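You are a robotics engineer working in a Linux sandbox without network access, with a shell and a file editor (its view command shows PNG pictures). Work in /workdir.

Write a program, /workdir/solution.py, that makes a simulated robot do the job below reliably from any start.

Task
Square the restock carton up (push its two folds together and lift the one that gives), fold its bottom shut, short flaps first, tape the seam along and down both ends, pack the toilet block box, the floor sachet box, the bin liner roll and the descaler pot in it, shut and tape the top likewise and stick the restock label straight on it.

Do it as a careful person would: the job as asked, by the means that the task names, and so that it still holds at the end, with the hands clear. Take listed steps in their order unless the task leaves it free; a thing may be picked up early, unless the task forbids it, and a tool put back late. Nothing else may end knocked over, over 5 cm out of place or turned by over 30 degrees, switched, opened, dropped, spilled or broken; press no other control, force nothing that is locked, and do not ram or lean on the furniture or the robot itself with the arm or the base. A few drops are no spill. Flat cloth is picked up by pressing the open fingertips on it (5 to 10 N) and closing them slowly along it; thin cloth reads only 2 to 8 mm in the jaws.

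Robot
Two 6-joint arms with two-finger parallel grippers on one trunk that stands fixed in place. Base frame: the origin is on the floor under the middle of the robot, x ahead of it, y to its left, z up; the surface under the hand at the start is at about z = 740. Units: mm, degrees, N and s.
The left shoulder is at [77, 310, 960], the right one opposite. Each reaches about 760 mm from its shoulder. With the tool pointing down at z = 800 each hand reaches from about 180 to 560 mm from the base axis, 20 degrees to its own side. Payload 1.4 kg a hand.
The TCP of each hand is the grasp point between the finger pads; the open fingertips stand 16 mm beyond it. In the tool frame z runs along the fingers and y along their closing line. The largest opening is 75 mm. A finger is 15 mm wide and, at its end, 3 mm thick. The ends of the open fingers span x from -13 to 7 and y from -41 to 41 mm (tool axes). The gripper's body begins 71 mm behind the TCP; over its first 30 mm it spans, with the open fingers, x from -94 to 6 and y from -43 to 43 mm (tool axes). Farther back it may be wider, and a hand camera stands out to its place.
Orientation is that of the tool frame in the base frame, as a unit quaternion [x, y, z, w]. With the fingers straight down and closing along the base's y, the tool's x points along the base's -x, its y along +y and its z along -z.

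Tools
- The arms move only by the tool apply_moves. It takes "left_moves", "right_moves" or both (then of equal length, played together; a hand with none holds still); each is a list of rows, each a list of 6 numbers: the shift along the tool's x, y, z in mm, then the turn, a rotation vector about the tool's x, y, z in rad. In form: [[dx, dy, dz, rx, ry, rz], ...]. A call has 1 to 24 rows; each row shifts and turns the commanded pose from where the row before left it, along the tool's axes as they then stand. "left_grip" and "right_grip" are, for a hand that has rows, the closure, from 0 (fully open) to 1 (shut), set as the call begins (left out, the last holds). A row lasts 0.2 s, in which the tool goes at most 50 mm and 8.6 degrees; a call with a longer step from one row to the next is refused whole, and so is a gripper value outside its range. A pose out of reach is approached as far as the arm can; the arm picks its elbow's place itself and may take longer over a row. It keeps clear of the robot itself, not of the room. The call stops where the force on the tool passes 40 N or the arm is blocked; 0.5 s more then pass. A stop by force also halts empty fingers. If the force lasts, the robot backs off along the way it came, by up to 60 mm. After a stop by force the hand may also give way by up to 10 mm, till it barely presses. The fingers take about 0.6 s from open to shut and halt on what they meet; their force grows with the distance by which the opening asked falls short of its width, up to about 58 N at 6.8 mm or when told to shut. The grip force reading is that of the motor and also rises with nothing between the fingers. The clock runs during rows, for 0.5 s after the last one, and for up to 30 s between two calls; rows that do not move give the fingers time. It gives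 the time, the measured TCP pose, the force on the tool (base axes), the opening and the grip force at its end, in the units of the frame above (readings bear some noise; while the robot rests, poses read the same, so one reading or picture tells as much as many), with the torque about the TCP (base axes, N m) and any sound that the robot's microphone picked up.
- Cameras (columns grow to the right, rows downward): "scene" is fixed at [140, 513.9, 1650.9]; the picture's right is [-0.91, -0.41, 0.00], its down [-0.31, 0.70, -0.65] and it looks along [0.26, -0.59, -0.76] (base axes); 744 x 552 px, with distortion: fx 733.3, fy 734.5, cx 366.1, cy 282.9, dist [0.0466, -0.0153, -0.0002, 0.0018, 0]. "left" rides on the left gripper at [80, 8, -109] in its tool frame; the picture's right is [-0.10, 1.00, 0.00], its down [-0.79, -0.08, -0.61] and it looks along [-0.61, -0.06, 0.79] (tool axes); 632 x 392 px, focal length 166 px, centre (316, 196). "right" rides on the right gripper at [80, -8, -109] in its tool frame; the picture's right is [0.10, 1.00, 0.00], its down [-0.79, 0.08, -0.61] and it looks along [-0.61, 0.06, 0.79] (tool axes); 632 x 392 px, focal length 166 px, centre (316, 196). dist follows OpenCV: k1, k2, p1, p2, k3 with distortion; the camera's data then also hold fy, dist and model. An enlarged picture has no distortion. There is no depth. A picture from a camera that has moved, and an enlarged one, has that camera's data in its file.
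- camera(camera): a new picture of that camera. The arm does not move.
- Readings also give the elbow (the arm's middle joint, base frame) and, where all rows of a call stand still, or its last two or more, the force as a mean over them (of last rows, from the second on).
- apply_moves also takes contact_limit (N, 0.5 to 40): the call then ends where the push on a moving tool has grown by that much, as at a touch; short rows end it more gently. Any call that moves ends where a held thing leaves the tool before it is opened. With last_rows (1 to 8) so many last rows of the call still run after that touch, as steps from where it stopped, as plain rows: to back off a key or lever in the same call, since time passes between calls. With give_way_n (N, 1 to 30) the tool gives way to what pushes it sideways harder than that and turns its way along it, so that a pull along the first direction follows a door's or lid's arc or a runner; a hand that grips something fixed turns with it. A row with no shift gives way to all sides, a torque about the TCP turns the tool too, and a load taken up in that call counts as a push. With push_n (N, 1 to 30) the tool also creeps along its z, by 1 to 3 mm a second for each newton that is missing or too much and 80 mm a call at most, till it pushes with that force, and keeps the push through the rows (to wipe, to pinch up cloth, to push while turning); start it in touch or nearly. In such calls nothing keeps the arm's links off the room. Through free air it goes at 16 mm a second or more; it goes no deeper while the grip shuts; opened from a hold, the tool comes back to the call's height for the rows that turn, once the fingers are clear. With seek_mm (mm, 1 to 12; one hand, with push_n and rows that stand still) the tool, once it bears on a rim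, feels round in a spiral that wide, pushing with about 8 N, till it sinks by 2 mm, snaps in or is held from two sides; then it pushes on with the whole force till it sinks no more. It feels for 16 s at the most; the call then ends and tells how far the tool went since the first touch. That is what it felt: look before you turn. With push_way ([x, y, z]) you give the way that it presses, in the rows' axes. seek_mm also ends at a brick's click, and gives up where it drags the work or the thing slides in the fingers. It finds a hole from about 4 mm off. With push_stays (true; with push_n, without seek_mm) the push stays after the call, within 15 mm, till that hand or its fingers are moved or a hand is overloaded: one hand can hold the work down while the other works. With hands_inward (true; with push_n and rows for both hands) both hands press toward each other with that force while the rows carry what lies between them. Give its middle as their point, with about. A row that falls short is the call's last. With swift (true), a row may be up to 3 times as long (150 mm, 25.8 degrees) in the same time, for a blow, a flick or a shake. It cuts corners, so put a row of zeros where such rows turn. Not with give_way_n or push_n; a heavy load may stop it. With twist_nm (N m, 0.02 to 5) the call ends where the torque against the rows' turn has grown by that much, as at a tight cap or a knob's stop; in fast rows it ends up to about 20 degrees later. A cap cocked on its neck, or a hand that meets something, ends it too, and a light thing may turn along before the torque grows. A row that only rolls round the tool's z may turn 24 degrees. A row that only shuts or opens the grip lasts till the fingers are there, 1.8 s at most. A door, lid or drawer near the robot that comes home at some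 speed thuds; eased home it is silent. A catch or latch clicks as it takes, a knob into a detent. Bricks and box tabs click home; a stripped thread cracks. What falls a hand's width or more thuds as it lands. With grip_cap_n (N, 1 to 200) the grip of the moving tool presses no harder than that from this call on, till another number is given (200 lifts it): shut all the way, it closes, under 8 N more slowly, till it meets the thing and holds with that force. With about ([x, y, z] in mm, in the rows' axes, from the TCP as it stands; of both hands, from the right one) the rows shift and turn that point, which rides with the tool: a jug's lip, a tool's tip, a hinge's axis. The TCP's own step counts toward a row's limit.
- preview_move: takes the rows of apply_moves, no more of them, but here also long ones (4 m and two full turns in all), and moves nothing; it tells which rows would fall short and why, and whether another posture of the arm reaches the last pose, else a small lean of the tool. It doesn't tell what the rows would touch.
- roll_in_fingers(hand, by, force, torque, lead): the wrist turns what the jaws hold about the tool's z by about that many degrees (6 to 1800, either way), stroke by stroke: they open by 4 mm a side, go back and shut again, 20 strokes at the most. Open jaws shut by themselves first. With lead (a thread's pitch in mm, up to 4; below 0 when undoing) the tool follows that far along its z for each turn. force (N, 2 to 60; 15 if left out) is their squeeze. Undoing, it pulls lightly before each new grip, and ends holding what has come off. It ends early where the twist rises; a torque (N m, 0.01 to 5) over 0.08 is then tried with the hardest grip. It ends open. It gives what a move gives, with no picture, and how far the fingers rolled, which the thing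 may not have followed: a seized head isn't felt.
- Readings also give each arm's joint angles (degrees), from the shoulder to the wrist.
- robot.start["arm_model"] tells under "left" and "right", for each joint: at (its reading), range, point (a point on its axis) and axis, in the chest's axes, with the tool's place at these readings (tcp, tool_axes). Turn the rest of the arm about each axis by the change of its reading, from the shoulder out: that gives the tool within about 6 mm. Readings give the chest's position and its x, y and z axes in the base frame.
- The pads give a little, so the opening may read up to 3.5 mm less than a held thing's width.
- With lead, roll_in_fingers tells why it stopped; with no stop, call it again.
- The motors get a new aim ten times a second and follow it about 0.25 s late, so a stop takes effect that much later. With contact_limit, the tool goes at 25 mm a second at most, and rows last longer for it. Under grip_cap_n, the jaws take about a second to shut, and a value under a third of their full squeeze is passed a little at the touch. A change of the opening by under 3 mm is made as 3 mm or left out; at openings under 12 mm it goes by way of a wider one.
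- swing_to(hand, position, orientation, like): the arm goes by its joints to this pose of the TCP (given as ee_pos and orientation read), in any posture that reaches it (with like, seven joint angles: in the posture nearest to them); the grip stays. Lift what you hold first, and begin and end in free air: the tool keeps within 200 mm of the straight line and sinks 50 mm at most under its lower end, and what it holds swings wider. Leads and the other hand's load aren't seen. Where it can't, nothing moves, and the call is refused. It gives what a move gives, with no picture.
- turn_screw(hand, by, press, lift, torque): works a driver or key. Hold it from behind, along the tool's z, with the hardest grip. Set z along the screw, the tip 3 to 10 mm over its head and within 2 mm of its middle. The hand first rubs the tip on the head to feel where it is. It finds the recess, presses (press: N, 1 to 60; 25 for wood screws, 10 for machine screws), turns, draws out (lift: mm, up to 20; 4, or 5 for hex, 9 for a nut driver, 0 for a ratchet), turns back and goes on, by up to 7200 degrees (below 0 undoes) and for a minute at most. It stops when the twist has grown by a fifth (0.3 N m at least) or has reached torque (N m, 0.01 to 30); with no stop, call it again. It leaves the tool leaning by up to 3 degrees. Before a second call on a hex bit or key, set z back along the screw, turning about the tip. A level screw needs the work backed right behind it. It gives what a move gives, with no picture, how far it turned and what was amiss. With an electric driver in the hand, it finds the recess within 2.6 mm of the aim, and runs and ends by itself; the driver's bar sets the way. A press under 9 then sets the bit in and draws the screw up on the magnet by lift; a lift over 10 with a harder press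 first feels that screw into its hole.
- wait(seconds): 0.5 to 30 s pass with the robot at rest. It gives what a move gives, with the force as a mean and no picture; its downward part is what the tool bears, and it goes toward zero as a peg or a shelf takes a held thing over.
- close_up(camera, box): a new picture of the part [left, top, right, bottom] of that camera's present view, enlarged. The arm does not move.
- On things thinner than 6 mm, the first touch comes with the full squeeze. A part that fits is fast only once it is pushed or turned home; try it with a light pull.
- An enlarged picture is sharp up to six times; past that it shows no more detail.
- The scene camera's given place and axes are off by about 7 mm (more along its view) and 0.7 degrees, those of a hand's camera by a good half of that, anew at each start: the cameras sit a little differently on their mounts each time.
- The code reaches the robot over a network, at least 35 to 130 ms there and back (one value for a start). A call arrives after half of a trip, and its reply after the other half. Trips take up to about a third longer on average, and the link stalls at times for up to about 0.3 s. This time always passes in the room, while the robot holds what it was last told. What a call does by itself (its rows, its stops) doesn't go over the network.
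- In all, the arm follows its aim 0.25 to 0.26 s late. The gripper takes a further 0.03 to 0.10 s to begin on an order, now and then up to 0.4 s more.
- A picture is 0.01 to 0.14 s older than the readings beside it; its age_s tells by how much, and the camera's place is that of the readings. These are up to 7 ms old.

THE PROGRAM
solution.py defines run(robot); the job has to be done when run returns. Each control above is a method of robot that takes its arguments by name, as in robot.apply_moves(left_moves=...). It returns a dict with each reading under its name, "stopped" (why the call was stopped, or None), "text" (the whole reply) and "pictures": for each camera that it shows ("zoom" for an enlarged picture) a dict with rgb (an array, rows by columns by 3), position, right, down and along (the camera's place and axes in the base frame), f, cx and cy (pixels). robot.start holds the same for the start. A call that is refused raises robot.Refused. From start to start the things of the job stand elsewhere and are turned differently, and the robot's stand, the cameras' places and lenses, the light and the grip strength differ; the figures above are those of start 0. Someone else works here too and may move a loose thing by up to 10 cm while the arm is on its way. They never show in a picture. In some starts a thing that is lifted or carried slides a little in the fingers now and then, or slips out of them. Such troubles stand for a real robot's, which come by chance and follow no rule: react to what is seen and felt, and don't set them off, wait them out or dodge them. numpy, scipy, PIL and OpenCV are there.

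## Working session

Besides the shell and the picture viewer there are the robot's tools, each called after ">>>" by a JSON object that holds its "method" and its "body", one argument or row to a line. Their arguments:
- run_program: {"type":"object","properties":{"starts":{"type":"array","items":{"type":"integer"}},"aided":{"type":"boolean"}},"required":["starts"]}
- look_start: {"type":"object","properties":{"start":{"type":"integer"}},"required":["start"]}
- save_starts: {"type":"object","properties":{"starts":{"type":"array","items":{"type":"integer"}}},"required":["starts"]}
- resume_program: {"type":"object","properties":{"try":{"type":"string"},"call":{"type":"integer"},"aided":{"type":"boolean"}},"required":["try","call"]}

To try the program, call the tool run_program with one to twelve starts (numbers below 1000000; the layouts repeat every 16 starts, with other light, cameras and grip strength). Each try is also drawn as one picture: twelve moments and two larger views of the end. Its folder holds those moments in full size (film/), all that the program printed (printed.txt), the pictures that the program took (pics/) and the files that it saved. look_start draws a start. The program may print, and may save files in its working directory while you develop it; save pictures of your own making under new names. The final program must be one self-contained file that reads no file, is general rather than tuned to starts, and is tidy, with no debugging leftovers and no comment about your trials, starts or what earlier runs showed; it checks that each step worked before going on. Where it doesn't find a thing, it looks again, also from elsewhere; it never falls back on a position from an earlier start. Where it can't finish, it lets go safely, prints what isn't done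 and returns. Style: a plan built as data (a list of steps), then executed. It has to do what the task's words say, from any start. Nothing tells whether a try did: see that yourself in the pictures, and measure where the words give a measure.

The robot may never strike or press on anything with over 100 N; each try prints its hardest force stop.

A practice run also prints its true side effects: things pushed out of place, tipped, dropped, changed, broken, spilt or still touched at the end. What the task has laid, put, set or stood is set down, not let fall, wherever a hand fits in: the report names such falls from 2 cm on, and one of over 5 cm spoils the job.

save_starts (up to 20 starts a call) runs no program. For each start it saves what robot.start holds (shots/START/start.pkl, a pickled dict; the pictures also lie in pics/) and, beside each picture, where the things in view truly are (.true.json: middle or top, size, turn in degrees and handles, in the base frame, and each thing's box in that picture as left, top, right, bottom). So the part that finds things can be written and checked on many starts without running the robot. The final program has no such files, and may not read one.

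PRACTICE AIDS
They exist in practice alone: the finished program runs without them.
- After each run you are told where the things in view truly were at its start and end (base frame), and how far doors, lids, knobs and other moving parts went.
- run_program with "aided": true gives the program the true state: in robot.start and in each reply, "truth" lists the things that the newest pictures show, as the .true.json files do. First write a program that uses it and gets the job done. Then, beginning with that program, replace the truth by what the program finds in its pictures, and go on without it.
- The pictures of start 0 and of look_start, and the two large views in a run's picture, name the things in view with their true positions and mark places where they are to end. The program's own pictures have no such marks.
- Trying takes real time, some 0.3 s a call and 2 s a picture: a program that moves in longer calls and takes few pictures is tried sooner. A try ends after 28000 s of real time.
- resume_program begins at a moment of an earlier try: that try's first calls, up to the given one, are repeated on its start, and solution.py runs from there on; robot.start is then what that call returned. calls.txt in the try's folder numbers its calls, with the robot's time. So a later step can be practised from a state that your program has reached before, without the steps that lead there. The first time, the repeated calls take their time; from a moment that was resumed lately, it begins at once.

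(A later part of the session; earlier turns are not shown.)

```bash
cd /workdir; cat scene.py
```

```text
from carton import *
from contextlib import contextmanager, suppress


class Scene(Sight):
    """The robot with what it knows of the things on the table."""

    def __init__(self, robot):
        super().__init__(robot)
        self.at, self.packed, self.homes, self.lost = {}, {}, {}, set()
        self.station = self.held = self.label = self.flat = None
        self.form, self.maybe, self.attempt, self.slips = Form(), [], 0, 0     # maybe: other poses and forms that the carton may be in

    @property
    def box(self):
        return self.at['carton']

    @box.setter
    def box(self, T):
        self.at['carton'] = T

    @property
    def gun_home(self):
        return self.homes.get('tape gun', self.at.get('tape gun'))

    def reform(self, **changes):
        self.form = self.form._replace(**changes)

    def room(self, *but):
        """The table and all things on it but the opened carton and those named, as obstacles."""
        return [FLOOR] + [block(T @ pose(NONE, spin([1, 0, 0], slant)), size, centre) for name, T in self.at.items()
                          if name not in but for size, centre, slant in SOLIDS.get(name, ())]

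    @contextmanager
    def without(self, *names):
        """Plan as if these things were not on the table."""
        aside = {name: self.at.pop(name) for name in names if name in self.at}
        try:
            yield
        finally:
            self.at.update(aside)

    def shape(self, T=None, **changes):
        """The opened carton as obstacles, as it is or elsewhere and otherwise."""
        return carton(self.box if T is None else T, self.form._replace(**changes)) if 'carton' in self.at else []

    def expect(self, *uppers):
        """Bear in mind that the carton's upper flaps may stand in any of these ways."""
        self.maybe = [(self.box, self.form._replace(upper=upper)) for upper in uppers]

    def locate(self, name, views, reach, swing):
        """Fit a thing to the views, near where it is thought to be; False if they do not bear it out.
        The best fit of a narrow search has to be the better, as the thing may be elsewhere."""
        others = self.room(name)[1:]
        if name == 'carton':
            fits = [(*carton_model(T, variant).fit(views, T, reach, swing, others), form._replace(corner=variant.corner))
                    for T, form in [(self.box, self.form), *self.maybe] for variant in variants(form, reach)]
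        else:
            fits = [(*MODELS[name].fit(views, self.at[name], reach, swing * (name != 'descaler pot'), others + self.shape()), self.form)]
        T, (colours, edges), _, form = max(fits, key=lambda fit: fit[2])
        self.sighted(name, views, T, np.r_[colours, edges])
        sure = 0.45 if name in GOODS else 0.3 if name != 'carton' else 0.21 if T[2, 2] > 0.5 else 0.26
        good = colours > (0.55 if name in GOODS else 0.35) and edges > (sure if np.max(reach) < 100 else 0.15 + sure / 8)
        if good:
            self.at[name], self.form, self.maybe = T, form, self.maybe * (name != 'carton')
        return good

    def outline(self, name):
        return place(self.at[name], (carton_model(self.box, self.form) if name == 'carton' else MODELS[name]).edges[::3])

    def peer(self, points, far, margin, screens, rays, arms=None):
        """Bring a camera to see some points along a line that is not among the rays, and add that line to them."""
        plans = {arm: self.lookout(arm, points, far, self.room() + self.shape(), screens, rays) for arm in arms or self.arms}
        arm = max(plans, key=lambda arm: plans[arm][2])
        if plans[arm][2] > -5:
            rays.append(plans[arm][1])
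            self.reach(arm, plans[arm][0])
        return self.glance(points, margin)

    def look(self, name, reach=30, swing=12, arms=None):
        """Bring a camera to a thing and find it; if need be from other sides and farther afield. Returns the views."""
        rays, views = [], []
        for wider in ((120, 30), (130, 45), (170, 90), (0, 0)):
            points = self.outline(name)
            far = 150 + 0.55 * np.ptp(points, axis=0).max() + 0.5 * reach
            views = views[-2:] + self.peer(points, far, reach, [] if name == 'carton' else self.shape(), rays, arms)
            if views and self.locate(name, views, reach, swing):
                return views
            reach, swing = np.maximum((reach, swing), wider)
        raise Failed(f'the {name} is not to be found')

    def confirm(self, name, arms=None):
        """Glance at a thing from where the hands are; if that leaves a doubt, go and look, and come back.
        Returns the small motion by which the thing is off its former place."""
        before, points, aims = self.at[name], self.outline(name), {arm: arm.aim for arm in self.arms}
        views = self.glance(points, arms=arms)
        if not (views and self.locate(name, views, 14, 6)):
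            self.look(name, 110, 30, arms)
            if np.linalg.norm(place(self.at[name] @ np.linalg.inv(before), points) - points, axis=1).mean() > 18:
                raise Failed(f'the {name} was not where it had been')
            for arm, aim in aims.items():
                if not np.allclose(arm.aim, aim):
                    self.reach(arm, aim)
        return self.at[name] @ np.linalg.inv(before)

    @staticmethod
    def shows(views, points, colour):
        """The share of this colour among the points, as far as the views have them in sight."""
        hits = known = 0
        for view in views:
            where = view.pixels(points)[None]
            sighted = cv2.remap(view.open, where, None, cv2.INTER_NEAREST) > 0
            hits += (sighted & (cv2.remap(view.colours, where, None, cv2.INTER_NEAREST) == list(COLOURS).index(colour))).sum()
            known += sighted.sum()
        return hits / max(known, len(points) / 4)

    def take_stock(self):
        """Calibrate the arms and find all things."""
        self.at = {}
        views = self.survey()
        for name, (middle, turn, reach, swing) in SEARCH.items():
            self.at[name] = pose(np.array(middle), spin(UP, turn))
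            if not self.locate(name, views[::2] if name in GOODS else views, reach, swing):
                self.look(name, max(reach), swing)

    def best(self, arm, tracks, obstacles, hand, what, liking=0):
        """The track with the most room, of candidates (N, K, 4, 4) with a list of obstacles for each moment."""
        scores = arm.rate(tracks, [[*TRUNK, *self.room(), *more] for more in obstacles], hand)
        k = np.argmax(np.where(scores > 0, scores + liking, scores - 9))
        self.note(what, arm.name, 'score', scores[k], 'room', arm.joints(tracks[k])[1].min().round(), 'z', tracks[k, 0, :3, 2].round(1))
        if scores[k] <= 0:
            raise Failed(f'the {arm.name} hand cannot reach to {what}')
        return tracks[k]

    def stroke(self, arm, points, obstacles, hand, what, liking=0):
        track, score = arm.stroke(points, [[*TRUNK, *self.room(), *more] for more in obstacles], hand, liking)
        self.note(what, arm.name, 'score', score, 'z', track[0, :3, 2].round(1), track[-1, :3, 2].round(1))
        if score <= 0:
            raise Failed(f'the {arm.name} hand cannot reach to {what}')
        return track

    def reach(self, arm, goal, width=None):
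        self.travel(arm, goal, self.room() + self.shape(), width)

    def gather(self, goals, widths):
        """Bring both hands to their poses, the left one first."""
        if clearance(*self.right.spheres(self.right.q, self.right.hand()), [self.left.body(goals[0])]) < 60:
            self.park(self.right)
        for arm, goal, width in zip(self.arms, goals, widths):
            self.reach(arm, goal, width)

    def withdraw(self, arm, want=35):
        """Draw a hand back and up from what it is close to."""
        ways = unit([way for way in np.transpose(grid([-1, 0, 1], [-1, 0, 1], [0, 1, 3])) if way.any()])
        turns = np.r_[[np.eye(3)], spin(np.r_[np.eye(3), -np.eye(3)], np.full(6, 4))]
        obstacles, track = [*TRUNK, *self.room(), *self.shape(), self.other(arm).body()], [arm.aim]
        for _ in range(14):
            poses = pose(track[-1][:3, 3] + 18 * ways[:, None], turns @ track[-1][:3, :3]).reshape(-1, 4, 4)
            q, room = arm.joints(poses)
            gaps = arm.gap(q, arm.hand(), obstacles)
            merit = gaps + 3 * (room - 8).clip(None, 0) + np.repeat(7 * ways @ (UP - track[-1][:3, 2]), len(turns))
            track.append(poses[np.argmax(merit + np.tile(np.eye(len(turns))[0], len(ways)) * 2)])
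            if gaps[merit.argmax()] > want:
                break
        self.go(arm, track[1:], push=NONE, mm=18)

    def park(self, arm):
        if arm.side * arm.tip[1] < 380 or arm.tip[2] < 950:
            self.reach(arm, pose([300, 450 * arm.side, 1000], leaning(20 * arm.side, 15, 0)))

    def clear(self):
        """Park both hands; the one first that is not held in by the other."""
        try:
            self.park(self.left)
        except Failed:
            self.park(self.right)
            self.park(self.left)
        self.park(self.right)

    def settle(self, arm, point):
        """Make up for the joints' friction, till the tool's working point is at this place."""
        for _ in range(2):
            miss = point - arm.working
            if np.abs(miss).max() > 0.8:
                self.go(arm, shifted(arm.aim, miss.clip(-6, 6)))

    def pinch(self, arm):
        self.go(arm, arm.aim, width=0)
        if not 1 < arm.width < 7:
            raise Failed('the flap is not in the jaws')

    def inside(self, points):
        """How far points lie inside the table's edges."""
        return (TABLE_TOP - np.abs(place(np.linalg.inv(self.at['table']), points)[..., :2])).min(-1)

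    def facing(self, spot, height, turn):
        """The upright carton at a spot, its seam turned this far from the line to the right shoulder."""
        return pose([*spot[:2], height], spin(UP, heading(spot[:2] - np.array([60, -300])) + turn))


class Carrying(Scene):
    """Picking things up and setting them down."""

    @staticmethod
    def grips(name):
        """Poses of the tool, in a thing's frame, in which the jaws take it by its sides, and how handy they are."""
        if name == 'tape gun':
            lean, flip = grid(np.arange(15, 51, 7), [1, -1])
            return np.array([gun_grip(-200, *pair) for pair in zip(lean, flip)]), -lean / 300
        length, width, height = GOODS[name].size
        offsets, turns = (np.linspace(-1, 1, 5), [0, 180]) if length > width else ([0], np.arange(0, 360, 20))
        cants = [-20, 0, 20] if name == 'bin liner roll' else [0]
        along, lean, cant, turn = grid(np.multiply(offsets, 0.35 * (length - width)), np.arange(-48, 49, 8), cants, turns)
        points = np.c_[along, 0 * along, height / 2 - 12 + np.abs(cant) / 10]
        R = spin(UP, turn) @ spin([1, 0, 0], cant) @ leaning(0, lean, 0)
        return pose(points, R), -np.abs(along) / 80 - np.abs(lean) / 300 - np.abs(cant) / 100

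    def on_table(self, arm, name, spots, grips, more=()):
        """Scores of coming down on a thing at these spots in these grips."""
        down = (spots[:, None] @ grips).reshape(-1, 4, 4)
        return arm.rate(np.stack([shifted(down, 60 * UP), down], 1), [[*TRUNK, *self.room(name), *(more or self.shape())]] * 2,
                        arm.hand(LOADS[name].width + 22)).reshape(len(spots), -1)

    def free_spots(self, name, xs, ys, turns, keep_out):
        """Poses in which a thing could lie on the table, clear of all else."""
        x, y, turn = grid(xs, ys, turns)
        spots = pose(np.c_[x, y, 0 * x + self.at[name][2, 3]], spin(UP, turn))[np.hypot(x - 60, np.abs(y) - 300) < 660]
        balls = LOADS[name].balls
        body = place(spots, balls[:, :3])
        clear = clearance(body, balls[:, 3], self.room(name)[1:] + self.shape()) > 28
        return spots[clear & (clearance(body, balls[:, 3], keep_out) > 5) & ((self.inside(body) - balls[:, 3]).min(1) > 10)]

    def transfer(self, name, spots, worth, arms):
        """The best way to bring a thing to one of these spots: its score, the arm, the grip and the spot."""
        grips, liking = self.grips(name)
        order = np.argsort(-worth)[:80]
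        ways = [(-1, None, None, None)]
        for arm in arms if len(spots) else ():
            picks = self.on_table(arm, name, self.at[name][None], grips)[0]
            ks = np.argsort(-picks.clip(None, 1) - liking)[:24]
            both = np.minimum(self.on_table(arm, name, spots[order], grips[ks]), picks[ks]).clip(None, 1)
            least = np.minimum(both, worth[order, None])
            i, k = np.unravel_index(np.argmax(least + (both + worth[order, None]) / 4 + liking[ks]), both.shape)
            ways.append((least[i, k], arm, grips[ks[k]], spots[order[i]]))
        return max(ways, key=lambda way: way[0])

    def fetch(self, name, arm, grip):
        """Take a thing and lift it."""
        load = LOADS[name]
        self.reach(arm, shifted(self.at[name] @ grip, 65 * UP), min(load.width + 34, 75))
        self.confirm(name, [arm])
        down = self.at[name] @ grip
        self.homes.setdefault(name, self.at[name])
        self.go(arm, [shifted(down, 45 * UP), down], width=min(load.width + 24, 75), mm=12)
        if arm.tip[2] > place(down, TIP)[2] + 14:
            raise Failed(f'the jaws do not get down round the {name}')
        self.go(arm, down, width=0, grip_cap_n=load.squeeze)
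        self.watch('gripped', 400, self.at[name][:3, 3])
        if abs(arm.width - load.width + 2) > 6:
            self.go(arm, down, width=min(load.width + 24, 75), grip_cap_n=200)
            raise Failed(f'the {name} is not in the jaws')
        inside = np.linalg.inv(grip)
        arm.held, arm.weight = np.c_[place(inside, load.balls[:, :3]), load.balls[:, 3]], (load.weight, place(inside, load.middle))
        self.held = name, arm, grip, self.at.pop(name)
        self.go(arm, shifted(down, 60 * UP), mm=15)

    def lower(self, way, opening=24, dodges=()):
        """Lower the held thing along tool poses, let it go and draw back the same way.
        If it lands on something, try again with the last poses shifted by each dodge."""
        name, arm, grip, _ = self.held
        self.go(arm, way[:-1], mm=23)
        for dodge in (*dodges, None):
            self.go(arm, way[-1], mm=9)
            self.watch('lowered', 400, way[-1][:3, 3])
            if arm.now[2, 3] < way[-1][2, 3] + 16:
                break
            if dodge is None:
                self.go(arm, way[-2::-1], mm=23)
                raise Failed(f'something is in the way of the {name}')
            self.go(arm, way[:-5:-1], mm=15)
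            way = np.r_[way[:-4], shifted(way[-4:], dodge)]
            self.go(arm, way[-4:-1], mm=12)
        arm.held, arm.weight, arm.point = NOTHING, (0.0, NONE), TIP
        self.go(arm, way[-1])
        self.go(arm, way[-1], width=min(LOADS[name].width + opening, 75), grip_cap_n=200)
        self.at[name], self.held = way[-1] @ np.linalg.inv(grip), None
        self.go(arm, way[-2::-1], mm=23)

    def set_down(self, spot=None):
        """Set the held thing on the table, if no spot is given where it was taken from."""
        name, arm, grip, origin = self.held
        way = shifted((origin if spot is None else spot) @ grip, np.outer([65, 25, 0], UP))
        self.reach(arm, way[0])
        self.lower(way, 38 if name == 'tape gun' else 24)

    def carry(self, name, score, arm, grip, spot):
        self.note('carry', name, 'score', score, *(() if arm is None else (arm.name, spot[:2, 3].round(), round(heading(spot[:3, 0])))))
        if score <= 0:
            raise Failed(f'there is no place to put the {name}')
        self.park(self.other(arm))
        self.fetch(name, arm, grip)
        self.set_down(spot)

    def in_carton(self, arm, name, grips, box):
        """For each grip, the best tool pose in which a good comes to rest at its place in the carton, and its score."""
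        (_, width, height), _, (x, y), turns = GOODS[name]
        turn, cant, inward = grid(turns, [12, 18, 24, 30] if y < 0 else [-4, 0, 4, 8], [0, 7])
        foot = np.c_[x - np.sign(x) * inward, y + 0 * cant, INSIDE + np.abs(sin(cant)) * width / 2]
        spots = box @ pose(foot, spin([1, 0, 0], cant * np.sign(y)) @ spin(UP, turn), -UP * height / 2)
        down = spots[:, None] @ grips
        obstacles = [*TRUNK, *self.room(name, 'flat carton'), *carton(box, NARROWEST)]
        scores = arm.rate(down.reshape(-1, 1, 4, 4), [obstacles], arm.hand(width + 6)).reshape(len(spots), -1)
        best = (scores.clip(None, 1.3) - cant[:, None] / 100 - inward[:, None] / 25).argmax(0), np.arange(len(grips))
        return down[best], scores[best]

    def way_in(self, arm, name, grip, down):
        """Tool poses that lead a good down between the flaps, as far from them as can be, and their score."""
        load = LOADS[name]
        hand = np.r_[arm.hand(load.width + 6), np.c_[place(np.linalg.inv(grip), load.balls[:, :3]), load.balls[:, 3] - 4]]
        blocks, wide = carton(self.box, NARROWEST), carton(self.box, WIDEST)
        obstacles = [[*TRUNK, *self.room(name)[1:], *blocks[::3], *blocks[1::3], *wide[7::3]]]
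        nudges = np.transpose(grid([-9, 0, 9], [-6, 0, 6], [21], [-0.09, 0, 0.09], [-0.09, 0, 0.09], [0]))
        R, effort = self.box[:3, :3], np.count_nonzero(nudges, axis=1) / 60
        shifts, turns = nudges[:, :3] @ R.T, R @ motion(nudges)[:, :3, :3] @ R.T
        ways = [(0, [down], 9)]
        for k in range(11):
            picks = np.flatnonzero(~nudges[:, 0].astype(bool) | (k > 1))
            poses = np.concatenate([pose(way[0][:3, 3] + shifts[picks], turns[picks] @ way[0][:3, :3]) for _, way, _ in ways])
            scores = arm.rate(poses[:, None], obstacles, hand).reshape(len(ways), -1)
            costs = [[way[0]] for way in ways] + 4 * np.exp(-2 * scores.clip(None, 1.6)) + effort[picks]
            order = np.argsort(costs, axis=None)
            order = order[np.sort(np.unique(poses[order].reshape(-1, 16).round(1), axis=0, return_index=True)[1])[:12]]
            ways = [(costs.flat[i], [poses[i], *ways[i // len(picks)][1]], min(ways[i // len(picks)][2], scores.flat[i])) for i in order]
        return np.array(ways[0][1]), ways[0][2]

    def staging(self, name, box, keep_out, interim=-1.0):
        """The best way to bring a good to a free spot from where one hand can put it in the carton.
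        A spot from where it can merely be taken again is worth `interim`."""
        grips, (length, width, _) = self.grips(name)[0], GOODS[name].size
        spots = self.free_spots(name, np.arange(-55, 640, 45), np.arange(-815, 420, 45), np.arange(0, 180 if length > width else 1, 20), keep_out)
        worth, standing = np.full(len(spots), -1.0), carton(box, WIDEST)
        for arm in self.arms if len(spots) else ():
            scores = self.in_carton(arm, name, grips, box)[1].clip(interim)
            ks = np.argsort(-scores - RANDOM.uniform(0, 0.01, len(scores)))[:18]
            worth = np.maximum(worth, np.minimum(self.on_table(arm, name, spots, grips[ks], standing), scores[ks]).max(1))
        return self.transfer(name, spots, worth - np.linalg.norm(spots[:, :3, 3] - self.at[name][:3, 3], axis=1) / 9000, self.arms)

    def intrusion(self, name, keep_out):
        balls = LOADS[name].balls
        return -clearance(place(self.at[name], balls[:, :3]), balls[:, 3], keep_out)

    def make_way(self, name):
        """Move the other good that is most in the way of taking this one or of handing it over. False if none can be."""
        others = [other for other in GOODS if other in self.at and other != name]
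        with self.without(*others):
            spot = self.staging(name, self.box, [])[3]
        keep_out = [(np.array([T[:3, 3] for T in (spot, self.at[name]) if T is not None]), np.array([105.0]))]
        for other in sorted(others, key=lambda other: -self.intrusion(other, keep_out)):
            way = self.staging(other, self.box, keep_out, 0.45) if self.intrusion(other, keep_out) > 0 else (0,)
            if way[0] > 0.1:
                self.carry(other, *way)
                return True
        return False

    def packing(self, name):
        """The best way to bring a good straight into the carton: its score, the arm, the grip and the track."""
        grips, liking = self.grips(name)
        options, ways = [], [(0, None, None, None)]
        for arm in self.arms:
            downs, scores = self.in_carton(arm, name, grips, self.box)
            picks = self.on_table(arm, name, self.at[name][None], grips)[0]
            scores = np.where(picks > 0.1, np.minimum(scores, picks + 0.2), -1)
            options += [(scores[k] + liking[k], scores[k], arm, grips[k], downs[k]) for k in np.argsort(-scores - liking)[:4]]
        for _, score, arm, grip, down in sorted(options, key=lambda option: -option[0])[:4]:
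            if score > 0:
                track, free = self.way_in(arm, name, grip, down)
                ways.append((min(score, free + 0.3) + free / 10, arm, grip, track))
        return max(ways, key=lambda way: way[0])

    def pack(self, name):
        """Put a good in the carton. If no hand can do that well, first bring it to a spot where the other
        hand takes over, or clear its neighbours away."""
        if self.within(name):
            return self.tick_off(name)
        self.restore(PACKING)
        for tries_left in range(5, -1, -1):
            score, arm, grip, track = self.packing(name)
            if score > 0.45 or not tries_left:
                break
            detour = self.staging(name, self.box, [])
            if detour[0] > max(score + 0.1, 0.3) or not self.make_way(name):
                if detour[0] < score + 0.05:
                    break
                self.carry(name, *detour)
        self.note('pack', name, 'score', score, arm and arm.name)
        if score <= 0:
            raise Failed(f'no hand can bring the {name} into the carton')
        self.park(self.other(arm))
        self.fetch(name, arm, grip)
        self.reach(arm, track[0])
        along, across = self.box[:3, :2].T * np.sign(GOODS[name].slot)[:, None]
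        far = GOODS[name].slot[1] < 0
        self.lower(self.confirm('carton', [arm]) @ track, 20 if far else 7, [6 * along - 8 * across] if far else [11 * across, 8 * along + 8 * across])
        self.watch('packed')
        self.tick_off(name)

    def within(self, name):
        return (np.abs(place(np.linalg.inv(self.box), self.at[name][:3, 3])[:2]) < (LONG / 2, WIDE / 2)).all()

    def tick_off(self, name):
        """See that a good lies in the carton. If it does not show there, seek it on the table."""
        x, y = grid(np.arange(-48, 49, 6), np.arange(-30, 31, 6))
        points = place(self.box, np.c_[GOODS[name].slot + np.c_[x, y], 0 * x + INSIDE + 38])
        rays = []
        for _ in range(3):
            share = self.shows(self.peer(points, 310, 25, self.shape(), rays), points, GOODS[name].colour)
            self.note('in carton', name, share)
            if share > 0.02:
                break
        else:
            self.at[name] = pose([*self.at[name][:2, 3], TABLE + GOODS[name].size[2] / 2])
            with suppress(Failed):
                self.look(name, 220, 180)
            if not self.within(name):
                raise Failed(f'the {name} has not come into the carton')
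        self.packed[name] = self.at.pop(name)

    def gun_readying(self):
        """The best way to lay the tape gun so that the right hand can take it in the grip that it needs for taping."""
        name, right = 'tape gun', self.right
        spots = self.free_spots(name, np.arange(300, 720, 30), np.arange(-720, -300, 30), np.arange(-20, 90, 10), self.keep_out(45))
        worth = self.on_table(right, name, spots, TAPING_GRIP[None])[:, 0].clip(None, 1) if len(spots) else np.zeros(0)
        worth -= np.linalg.norm(place(spots, GUN_MIDDLE) - place(self.gun_home, GUN_MIDDLE), axis=1) / 600
        return self.transfer(name, spots, worth, [right])

    def ready_gun(self):
        if self.on_table(self.right, 'tape gun', self.at['tape gun'][None], TAPING_GRIP[None]).max() < 0.6:
            self.carry('tape gun', *self.gun_readying())

    def return_gun(self):
        name = 'tape gun'
        if np.linalg.norm(place(self.at[name], GUN[:, :3]) - place(self.gun_home, GUN[:, :3]), axis=1).max() > 25:
            self.carry(name, *self.transfer(name, self.gun_home[None], np.ones(1), [self.right]))

    def keep_out(self, more=0):
        """The room that the carton needs about its station."""
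        return [(np.array([[*self.station, TABLE + 20]]), np.array([195.0 + more]))]

    def let_go(self):
        """Stop pushing, let go of the carton, put back what is held, and draw both hands clear."""
        self.take(self.robot.wait(seconds=1.5))
        if self.held and self.held[1].width < LOADS[self.held[0]].width - 12:
            name, arm, grip, origin = self.held
            T = arm.now @ np.linalg.inv(grip)
            self.at[name], self.held = pose([*T[:2, 3], origin[2, 3]], spin(UP, heading(T[:3, 0]))), None
            arm.held, arm.weight = NOTHING, (0.0, NONE)
            self.lost.add(name)
        for arm in self.arms:
            keeps = self.held and arm is self.held[1] or self.label and arm is self.label[0]
            self.go(arm, arm.now, push=NONE, mm=12, **{} if keeps else dict(width=min(arm.width + 20, 75), grip_cap_n=200))
            arm.point = TIP
        if self.form.upper[2] > 60 and not self.form.taped:
            self.reform(upper=tuple(np.minimum(self.form.upper, (88, 88, 60, 50))))
        for arm in self.arms:
            self.withdraw(arm)
            self.realign(arm)
        if self.held:
            self.park(self.other(self.held[1]))
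            self.set_down()
        self.clear()

    def find_carton(self):
        """Look for the carton; until its flaps hold it square, it may have fallen flat again."""
        try:
            for name in {'carton', 'flat carton'} & set(self.at):
                self.look(name, 50, 20)
        except Failed:
            if 'carton' not in self.at or self.form.corner == 90:
                raise
            box, self.at['flat carton'] = self.at.pop('carton'), self.flat
            try:
                self.look('flat carton', 200, 60)
            except Failed:
                self.box, self.flat = box, self.at.pop('flat carton')
                raise
            self.form = Form()

    def recover(self):
        """After a failure: let go, and look where things are now."""
        for _ in range(3):
            try:
                self.let_go()
                for name in sorted(self.lost):
                    self.look(name, 130, 180)
                    self.lost.remove(name)
                self.find_carton()
                return
            except (Failed, self.robot.Refused) as trouble:
                print(f'While letting go: {trouble}.')
                self.trouble(trouble)
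```

```bash
cd /workdir; cat carton.py; cat devjob.py
```

```text
from sight import *
from typing import Callable, NamedTuple
# ---------------------------------------------------------------- the carton
LONG, WIDE, FLAP, BOARD, TOP = 240.0, 170.0, 85.0, 4.0, 53.0
INSIDE = -44.0
UPRIGHT, ON_FLAPS = TABLE + TOP, TABLE + 136      # heights of its middle
STATION = np.array([445, -130])     # where both arms work best on it
FOLDING, TAPING, TURNING, PACKING = 75, 112, 80, 77      # its seam's turns from the line to the right shoulder
LABEL_PLACE = pose([0, 14, TOP + 3], spin(UP, 180))
STRAIGHT, SHUT, SPREAD = (0, 0, 0, 0), (90, 90, 90, 90), -14
TABLE_TOP = np.array([325.0, 600.0])
RIM = (46.5, 46.5, 51.0, 51.0)      # creases of the flaps, from the middle of the walls


class Form(NamedTuple):
    """How the opened carton is folded. Flap angles (0 straight, 90 shut) go in the order +x, -x, +y, -y."""
    upper: tuple = STRAIGHT
    lower: tuple = STRAIGHT
    corner: float = 90
    taped: bool = False


NARROWEST, WIDEST = Form((2, 2, 0, -7), SHUT), Form((-4, -4, -23, -25), SHUT)      # while it is packed


def carton(T, form):
    """The opened carton as blocks. T lies in its middle, x along the seam, z toward the upper flaps."""
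    blocks = []
    for k, out in enumerate(level(np.array([form.corner - 90, form.corner + 90, 90, -90]))):
        middle = (-1) ** k * (level(0) * LONG if k < 2 else level(form.corner) * WIDE) / 2
        length = WIDE if k < 2 else LONG
        blocks.append(block(T @ pose(middle, axes(UP, out)), (BOARD, length + BOARD, 2 * RIM[k])))
        for way, angle in ((UP, form.upper[k]), (-UP, form.lower[k])):
            along = cos(angle) * way - sin(angle) * out
            frame = pose(middle + way * RIM[k], axes(along, cos(angle) * out + sin(angle) * way))
            blocks.append(block(T @ frame, (BOARD, length - 6, FLAP), UP * FLAP / 2))
    return blocks


def flap_frame(k, angle):
    """Frame on the crease of an upper flap, in the carton's axes: z up the flap, x out of its outer face."""
    out = level([0, 180, 90, -90][k])
    return pose(out * (LONG, WIDE)[k // 2] / 2 + UP * RIM[k], axes(UP, out)) @ pose(NONE, spin([0, -1, 0], angle))


def carton_model(T, form):
    """The look of the opened carton, lying or standing on the table as T says."""
    blocks, lines, paint = carton(np.eye(4), form), [], []
    bends = np.transpose([STRAIGHT, form.upper, form.lower]).ravel()
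    for k, (centre, R, (x, y, z)) in enumerate(blocks):
        inner, outer = (centre + rectangle(-y, y, -z, z, side * x)[:, [2, 0, 1]] @ R.T for side in (-1, 1))
        lines += [outer if bends[k] > 20 else outer[1:], inner[1:]] if k % 3 else [outer[1:3], outer[3:], inner[1:3]]
        paint += [('card', filled(face)[::2]) for face in ((outer, inner) if k % 3 == 1 else (outer,))]
    x, y = grid(*[np.arange(-210, 211, 35)] * 2)
    ground = place(np.linalg.inv(T), np.c_[T[0, 3] + x, T[1, 3] + y, 0 * x + TABLE])
    paint.append(('table', ground[clearance(ground[:, None], 0, blocks) < 110][::2]))
    if form.taped:
        paint = [(colour, points[(np.abs(points[:, 1]) > 30) | (points[:, 2] < -20)]) for colour, points in paint]
        lines, paint = lines + [TAPE], paint + [('orange', filled(TAPE))]
    return Model(lines, paint, blocks)


def variants(form, doubt):
    """The ways in which a carton may truly stand, as walls and spread flaps spring back unevenly."""
    corners = [90] if form.corner == 90 else np.arange(86, form.corner - 7 - doubt / 4, -6).clip(50)[-5:]
    uppers = {tuple(np.where(np.equal(form.upper, SPREAD), (0, 0, *pair), form.upper)) for pair in ((-2, -21), (-14, -14), (-23, -25), (-24, -7))}
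    return [form._replace(upper=upper, corner=corner) for upper in uppers for corner in corners]


TAPE = rectangle(-122, 122, -24, 24, TOP + 0.5)
FLOOR = block(pose([500, 0, TABLE - 500]), (3000, 3000, 1000))
GUN = np.array([(0, 0, c, 12) for c in (-17, 0, 17)] + [(-12, 22, c, 7) for c in (-20, 20)]
               + [(a, b, c, 14) for a, b in ((-25, 8), (-50, 14)) for c in (-15, 15)]
               + [(-105 + 25 * cos(t), 59 + 25 * sin(t), 0, 33) for t in range(0, 360, 60)]
               + [(a, 33.5, 0, 18) for a in (-175, -200, -225, -255, -280)], float)
HANDLE = np.array([-235, 33.5, 0])
GUN_MIDDLE = np.array([-130, 45, 0])


def gun_grip(along, lean, flip):
    """The tool on the handle, in the gun's frame (x to the roller, y to the roll's side); flip 1 has the camera ahead."""
    return pose([along, HANDLE[1], 0], axes([sin(lean), 0, -cos(lean)], [flip, 0, 0]))


TAPING_GRIP = gun_grip(-195, 12, 1)


def gun_pose(box, x, z, gam, cant=0):
    x, z, gam = np.asarray(x, float), np.asarray(z) + TOP, np.asarray(gam, float)
    R = spin(UP, cant) @ spin([0, 1, 0], gam) @ np.array([[1, 0, 0], [0, 0, 1.], [0, -1, 0]])
    return box @ pose(np.stack([x, 0 * gam, z], -1), R)


class Good(NamedTuple):
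    size: tuple
    colour: str
    slot: tuple         # its place in the carton
    turns: tuple        # the ways in which it may lie there


GOODS = {'toilet block box': Good((100, 52, 40), 'blue', (53, -47), (0, 180)),
         'floor sachet box': Good((85, 48, 36), 'green', (-57, -47), (-10, 0, 10, 170, 180, 190)),
         'bin liner roll': Good((120, 44, 36), 'yellow', (43, 21), (0, 180)),
         'descaler pot': Good((52, 52, 41), 'red', (-62, 22), tuple(range(0, 360, 20)))}


class Load(NamedTuple):
    balls: np.ndarray   # spheres that fill it
    width: float        # between the jaws
    squeeze: float
    weight: float
    middle: np.ndarray


def balls(length, width, height):
    x, y = grid(np.linspace(-1, 1, 4) * (length - height) / 2, np.array([-1, 1]) * (width - height) / 2)
    return np.c_[x, y, 0 * x, 0 * x + height / 2]


LOADS = {'tape gun': Load(GUN, 22, 200, 4.2, GUN_MIDDLE),
         **{name: Load(balls(*good.size), good.size[1], 25, 1.0, NONE) for name, good in GOODS.items()}}


def packet(good):
    """A printed box with a coloured stripe along one side of its top."""
    (x, y, z), colour = np.array(good.size) / 2, good.colour
    sides = np.array([[(a, b, z), (a, b, -z)] for a in (-x, x) for b in (-y, y)])
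    return Model([rectangle(-x, x, -y, y, z), rectangle(-x, x, y - 15, y, z), rectangle(-x, x, -y, y, -z), *sides],
                 [(colour, filled(rectangle(-x, x, y - 15, y, z))), ('white', filled(rectangle(-x, x, -y, y - 15, z)))],
                 [block(np.eye(4), good.size)])


def slanted(outline):
    return outline @ spin([1, 0, 0], 54).T


FOLD_A, FOLD_B, FOLD_C = 120.0, -120.0, -290.0      # along the flat carton: left fold, hinge under it, right fold
LABEL, FEEDER = rectangle(-45.5, 45.5, -57, 57, 0), rectangle(-59, 59, -33, 85, -1)
LEAFLET = slanted(rectangle(-210, 210, -164, 164, 0))
MODELS = {
    'toilet block box': packet(GOODS['toilet block box']),
    'floor sachet box': packet(GOODS['floor sachet box']),
    'bin liner roll': Model([rectangle(-59, 59, -22, 22, 0), *[np.array([(x, -14, 13), (x, 0, 18), (x, 14, 13)]) for x in (-30, 30)]],
                            [('yellow', filled(rectangle(-30, 30, -18, 18, 10))),
                             *[('dark', filled(rectangle(x, x + 28, -18, 18, 10))[::2]) for x in (-60, 32)]]),
    'descaler pot': Model([circle(0, 0, 26, 20.5)], [('red', filled(circle(0, 0, 26, 20.5))), ('red', filled(circle(0, 0, 26, 17)))]),
    'label': Model([LABEL, FEEDER[1:]], [('white', filled(LABEL)), ('dark', dotted(FEEDER[1:] * 0.92, 16)[0])]),
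    'tape gun': Model([circle(-105, 59, 54, 24), circle(-105, 59, 37, 26), rectangle(-295, -175, 22.5, 44.5, 16), circle(0, 0, 12, 27)],
                      [('red', filled(circle(-105, 59, 37, 26))), ('orange', circle(-105, 59, 46, 24)),
                       ('red', filled(rectangle(-295, -175, 22.5, 44.5, 16))), ('dark', circle(0, 0, 6, 27)[::3])]),
    'flat carton': Model([rectangle(FOLD_C, -53, -136, 136, 10), rectangle(-47, FOLD_A, -131.5, 131.5, 8)],
                         [('card', filled(rectangle(FOLD_C, FOLD_A, -134, 134, 8))),
                          ('table', dotted(rectangle(FOLD_C - 18, FOLD_A + 18, -152, 152, 0), 70)[0])]),
    'stuck label': Model([LABEL], [('white', filled(LABEL))]),
    'table': Model([rectangle(-325, 325, -600, 600, 0)], [('table', dotted(rectangle(-300, 300, -570, 570, 0), 90)[0])]),
    'leaflet': Model([LEAFLET], [('white', dotted(LEAFLET * 0.95, 50)[0]), ('table', dotted(LEAFLET[:2] - [0, 25, 0], 50)[0])])}

SOLIDS = {  # size, centre and slant of the blocks that fill each thing
    **{name: [(good.size, NONE, 0)] for name, good in GOODS.items()},
    'label': [((120, 118, 75), (0, 26, -38.5), 0), ((91, 26, 1), (0, -45, -1), 0)],
    'tape gun': [((104, 66, 50), (-105, 59, -4), 0), ((66, 104, 50), (-105, 59, -4), 0),
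                 ((125, 24, 44), (-235, 33.5, -7), 0), ((64, 40, 54), (-20, 8, -2), 0)],
    'flat carton': [((410, 270, 9), (-85, 0, 2), 0)],
    'leaflet': [((424, 332, 60), (0, 0, -31), 54)],
    'table': [((100, 3000, 2000), (385, 0, 0), 0)]}
SEARCH = {  # where a thing is sought at first: middle, heading, and how far off each may be
    'table': ((580, -260, TABLE), -15, (160, 200), 40),
    'leaflet': ((680, -300, TABLE + 132.6), -100, (240, 280), 50),
    'label': ((660, 50, LABEL_HEIGHT), -100, (180, 260), 80),
    'tape gun': ((500, -600, TABLE + 29), 0, (330, 220), 70),
    'flat carton': ((440, -150, TABLE + 2), 85, (180, 220), 70),
    **{name: ((460, 130, TABLE + good.size[2] / 2), 0, (280, 300), 180) for name, good in GOODS.items()}}
import sys,pickle,builtins,traceback,os,resource,time
from job import *
START=time.time()
np.set_printoptions(precision=1,suppress=True,linewidth=200)
def log(*a):
    with open('log.txt','a') as f: builtins.print(*[round(float(v),2) if isinstance(v,(float,np.floating)) else v for v in a],file=f)
import job as _j,scene as _s
_j.print=_s.print=lambda *a:log('PRINT',*a)
OFF0={'left':np.array([-.65,.2,.6,1.85,-2.05,-4.75]),'right':np.array([.1,.05,-.45,-4.85,.35,-1.6])}
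BASE0={'left':np.array([10.3,-1,3.2]),'right':np.array([-20.5,1.9,1.])}
PIV={'left top':(120,0,46.5),'right top':(-120,0,46.5),'back top':(0,85,51),'front top':(0,-85,51),'left bottom':(120,0,-46.5),'right bottom':(-120,0,-46.5),'back bottom':(0,85,-51),'front bottom':(0,-85,-51)}
def kabsch(A,B):
    A,B=np.array(A,float),np.array(B,float); R=Rotation.align_vectors(B-B.mean(0),A-A.mean(0))[0].as_matrix(); return pose(B.mean(0),R,A.mean(0))
class Dev(Job):
    n=0; t=0; truth={}; last=None; shown=()
    def __getstate__(s): return {k:v for k,v in s.__dict__.items() if k not in('robot','last')}
    def note(s,*a): log('  ',*a)
    def trouble(s,e):
        log('!!!!! TROUBLE',repr(e)[:300],[f.lineno for f in traceback.extract_tb(e.__traceback__)])
        s.troubles=getattr(s,'troubles',0)+1
        s.watch('trouble',800,None if 'carton' in s.at else [450,-130,780])
        if s.troubles>getattr(s,'most',6): raise SystemError('enough')
    def take(s,r):
        super().take(r); s.last=r; s.t=r.get('time_s',s.t)
        if r.get('pictures') and not getattr(s,'pictured',0): s.truth={}
        s.pictured=bool(r.get('pictures'))
        s.truth={**s.truth,**{t['name']:t for t in r.get('truth',[])}}
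        if hasattr(s,'started'): s.n+=1
        extra=[l for l in r.get('text','').split('\n') if l and not l.startswith(('time_s','chest','left_','right_','left joints','right joints','stops so far','Camera','camera','The picture','zoom')) and 'rip' not in l]
        if extra and not r.get('pictures'): log('  >>',s.n,s.t,str(extra)[:300])
        return r
    def move(s,*a,**k):
        if s.t>getattr(s,'until',2100): raise SystemError('time is up')
        try: super().move(*a,**k)
        finally:
            with open('all.txt','a') as f: builtins.print(s.n,s.t,*[f'| {a.name[0]} {place(a.now,a.point).round()} e{(place(a.now,a.point)-place(a.aim,a.point)).round()} P{np.round(a.push)} F{a.force.round()} w{a.width:.0f} q{a.q.round()}' for a in s.arms],file=f)
    def mark(s,tag=''):
        os.makedirs('st',exist_ok=True); pickle.dump(s,open(f'st/{s.n}.pkl','wb'))
        if tag: log('== mark',s.n,tag)
    def zoom_at(s,c,X,size):
        from vis import proj
        if c=='scene': p=s.scene; Wd,Hd=744,552
        else:
            a=getattr(s,c); k=a.side; T=a.now; R=T[:3,:3]; Wd,Hd=632,392
            p=dict(position=T[:3,3]+R@[80,8*k,-109],right=R@[-.098*k,.995,0],down=R@[-.79,-.078*k,-.608],along=R@[-.605,-.06*k,.794],f=166,cx=316,cy=196)
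        u,v=proj(p,np.array(X,float)); z=(np.array(X)-p['position'])@p['along']
        if not np.isfinite(u): u,v,z=316,196,1
        w=min(p['f']*size/z,Wd); hh=w*Hd/Wd
        u=np.clip(u,w/2,Wd-w/2); v=np.clip(v,hh/2,Hd-hh/2)
        return s.take(s.robot.close_up(camera=c,box=[int(b) for b in (u-w/2,v-hh/2,u+w/2,v+hh/2)]))
    def true_box(s):
        A,B=[],[]
        for k,p in PIV.items():
            t=s.truth.get(f'restock carton {k} flap')
            if t: A.append(p); B.append(t['pivot'])
        return kabsch(A,B) if len(A)>=3 else None
    def true_pose(s,n):
        if n=='carton':
            T=s.true_box()
            if T is None: return None
            return T
        if n=='flat carton':
            t=s.truth.get('restock carton'); return t and pose(np.array(t['centre']),spin(UP,t['yaw']+180.))
        t=next((t for k,t in s.truth.items() if k.endswith({'label':'restock label'}.get(n,n))),None)
        if not t: return None
        return pose(np.array(t['handles'][0]),spin(UP,t['yaw']),HANDLE) if 'gun' in n else pose(np.array(t['centre']),spin(UP,t['yaw']))
    def sighted(s,name,views,T,shares):
        Q=s.true_pose(name); s.ns=getattr(s,'ns',0)+1
        log('  see',s.ns,name,len(views),T[:3,3].round(),round(heading(T[:3,0])),(shares*100).round(),*(() if Q is None else ('ERR',(T-Q)[:3,3].round(),round(wrap(heading(T[:3,0])-heading(Q[:3,0]),180),1))))
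        if len(views)<8: os.makedirs('see',exist_ok=True); pickle.dump(dict(name=name,views=views,guess=s.at[name],T=T,Q=Q,form=s.form,maybe=s.maybe,truth=s.truth,at=s.at),open(f'see/{s.ns}.pkl','wb'))
    def roller(s,row): Tape(s).L(str(tuple(round(float(v),1) for v in row)))
    def upright(s):
        T=s.true_box()
        if T is not None:
            x=T[:3,0]*np.sign(T[:3,0]@s.box[:3,0]); s.box=pose(T[:3,3],axes(UP,x))
    def watch(s,tag,size=650,at=None,cam='scene'):
        s.shown=next((v for f in traceback.extract_stack() for k,v in (('pack',tuple(GOODS)),('_label',('restock label',))) if f.name.endswith(k)),())
        r=s.zoom_at(cam,s.box[:3,3]+[0,0,40] if at is None else at,size)
        os.makedirs('w',exist_ok=True); cv2.imwrite(f'w/{s.n:04d} {tag}.png',r['pictures']['zoom']['rgb'][...,::-1])
        log(f'{tag} #{s.n} t{s.t:.0f}',*[f'| {a.name[0]} {a.tip.round()} err {(a.tip-place(a.aim,TIP)).round()} F{a.force.round()} w{a.width:.0f}' for a in s.arms])
        T=s.true_box(); ang={n[15:].replace(' flap','').replace(' wall','W').replace(' bottom','B').replace(' top','T').replace('ront','').replace('ack','').replace('eft','').replace('ight',''):round(t['now']) for n,t in s.truth.items() if n.startswith('restock carton') and 'now' in t}
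        log('     ',*(() if T is None else (T[:3,3].round(),'hd',round(heading(T[:3,0])),'z',(T[:3,2]*100).round())),' '.join(f'{k}{v}' for k,v in sorted(ang.items())),*[(k[:5],t['centre'],t['yaw'],t['tilt']) for k,t in s.truth.items() if any(k.endswith(n) for n in s.shown)])
        s.mark()
def load(robot,run,call):
    s=pickle.load(open(f'/workdir/runs/{run}/st/{call}.pkl','rb')); s.robot=robot; s.n=call
    Rig.take(s,robot.start); return s
def fresh(robot,cache=True):
    s=Dev(robot); s.started=True; s.cache=cache
    s.scene={k:np.array(v) if isinstance(v,list) else v for k,v in robot.start['pictures']['scene'].items() if k!='rgb'}
    return s
def stock(s):
    f='/workdir/sv/c%s.pkl'%os.getcwd().split('start')[-1]
    if s.cache and os.path.exists(f):
        cal,s.at=pickle.load(open(f,'rb'))
        for a,c in zip(s.arms,cal): a.offset,a.base,a.lens,a.tint,a.eye,a.focal=c; s.rest(a)
    else:
        t=time.process_time(); Job.take_stock(s); log('stock',s.t,'cpu',time.process_time()-t)
        pickle.dump(([(a.offset,a.base,a.lens,a.tint,a.eye,a.focal) for a in s.arms],s.at),open(f,'wb'))
PLAN[0]=PLAN[0]._replace(action=stock)
def guard(f):
    def run(robot):
        try: f(robot)
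        except Exception: log(traceback.format_exc()[-700:])
    return run
def true_gun(j):
    t=j.truth.get('red tape gun')
    return t and (t['centre'],t['yaw'],t['tilt'],t['handles'],t['size'])
class Tape:
    def __init__(s,j): s.j=j; s.u=j.box[:3,0]
    def L(s,tag):
        j=s.j; R=j.right; G=np.linalg.inv(j.box)@R.now@np.linalg.inv(TAPING_GRIP); A=np.linalg.inv(j.box)@R.aim@np.linalg.inv(TAPING_GRIP)
        log(tag,f'#{j.n} roller',G[:3,3]-[0,0,53],'err',G[:3,3]-A[:3,3],'gam',round(np.degrees(np.arctan2(-G[2,0],G[0,0]))),'tilt',(G[:3,2][[0,2]]*57.3),'F',R.force@j.box[:3,:3],'w',R.width,'L',place(np.linalg.inv(j.box),j.left.tip).round(),'rip',j.heard.count('rip'),'SNAP'*j.heard.count('snap')); j.mark()
```

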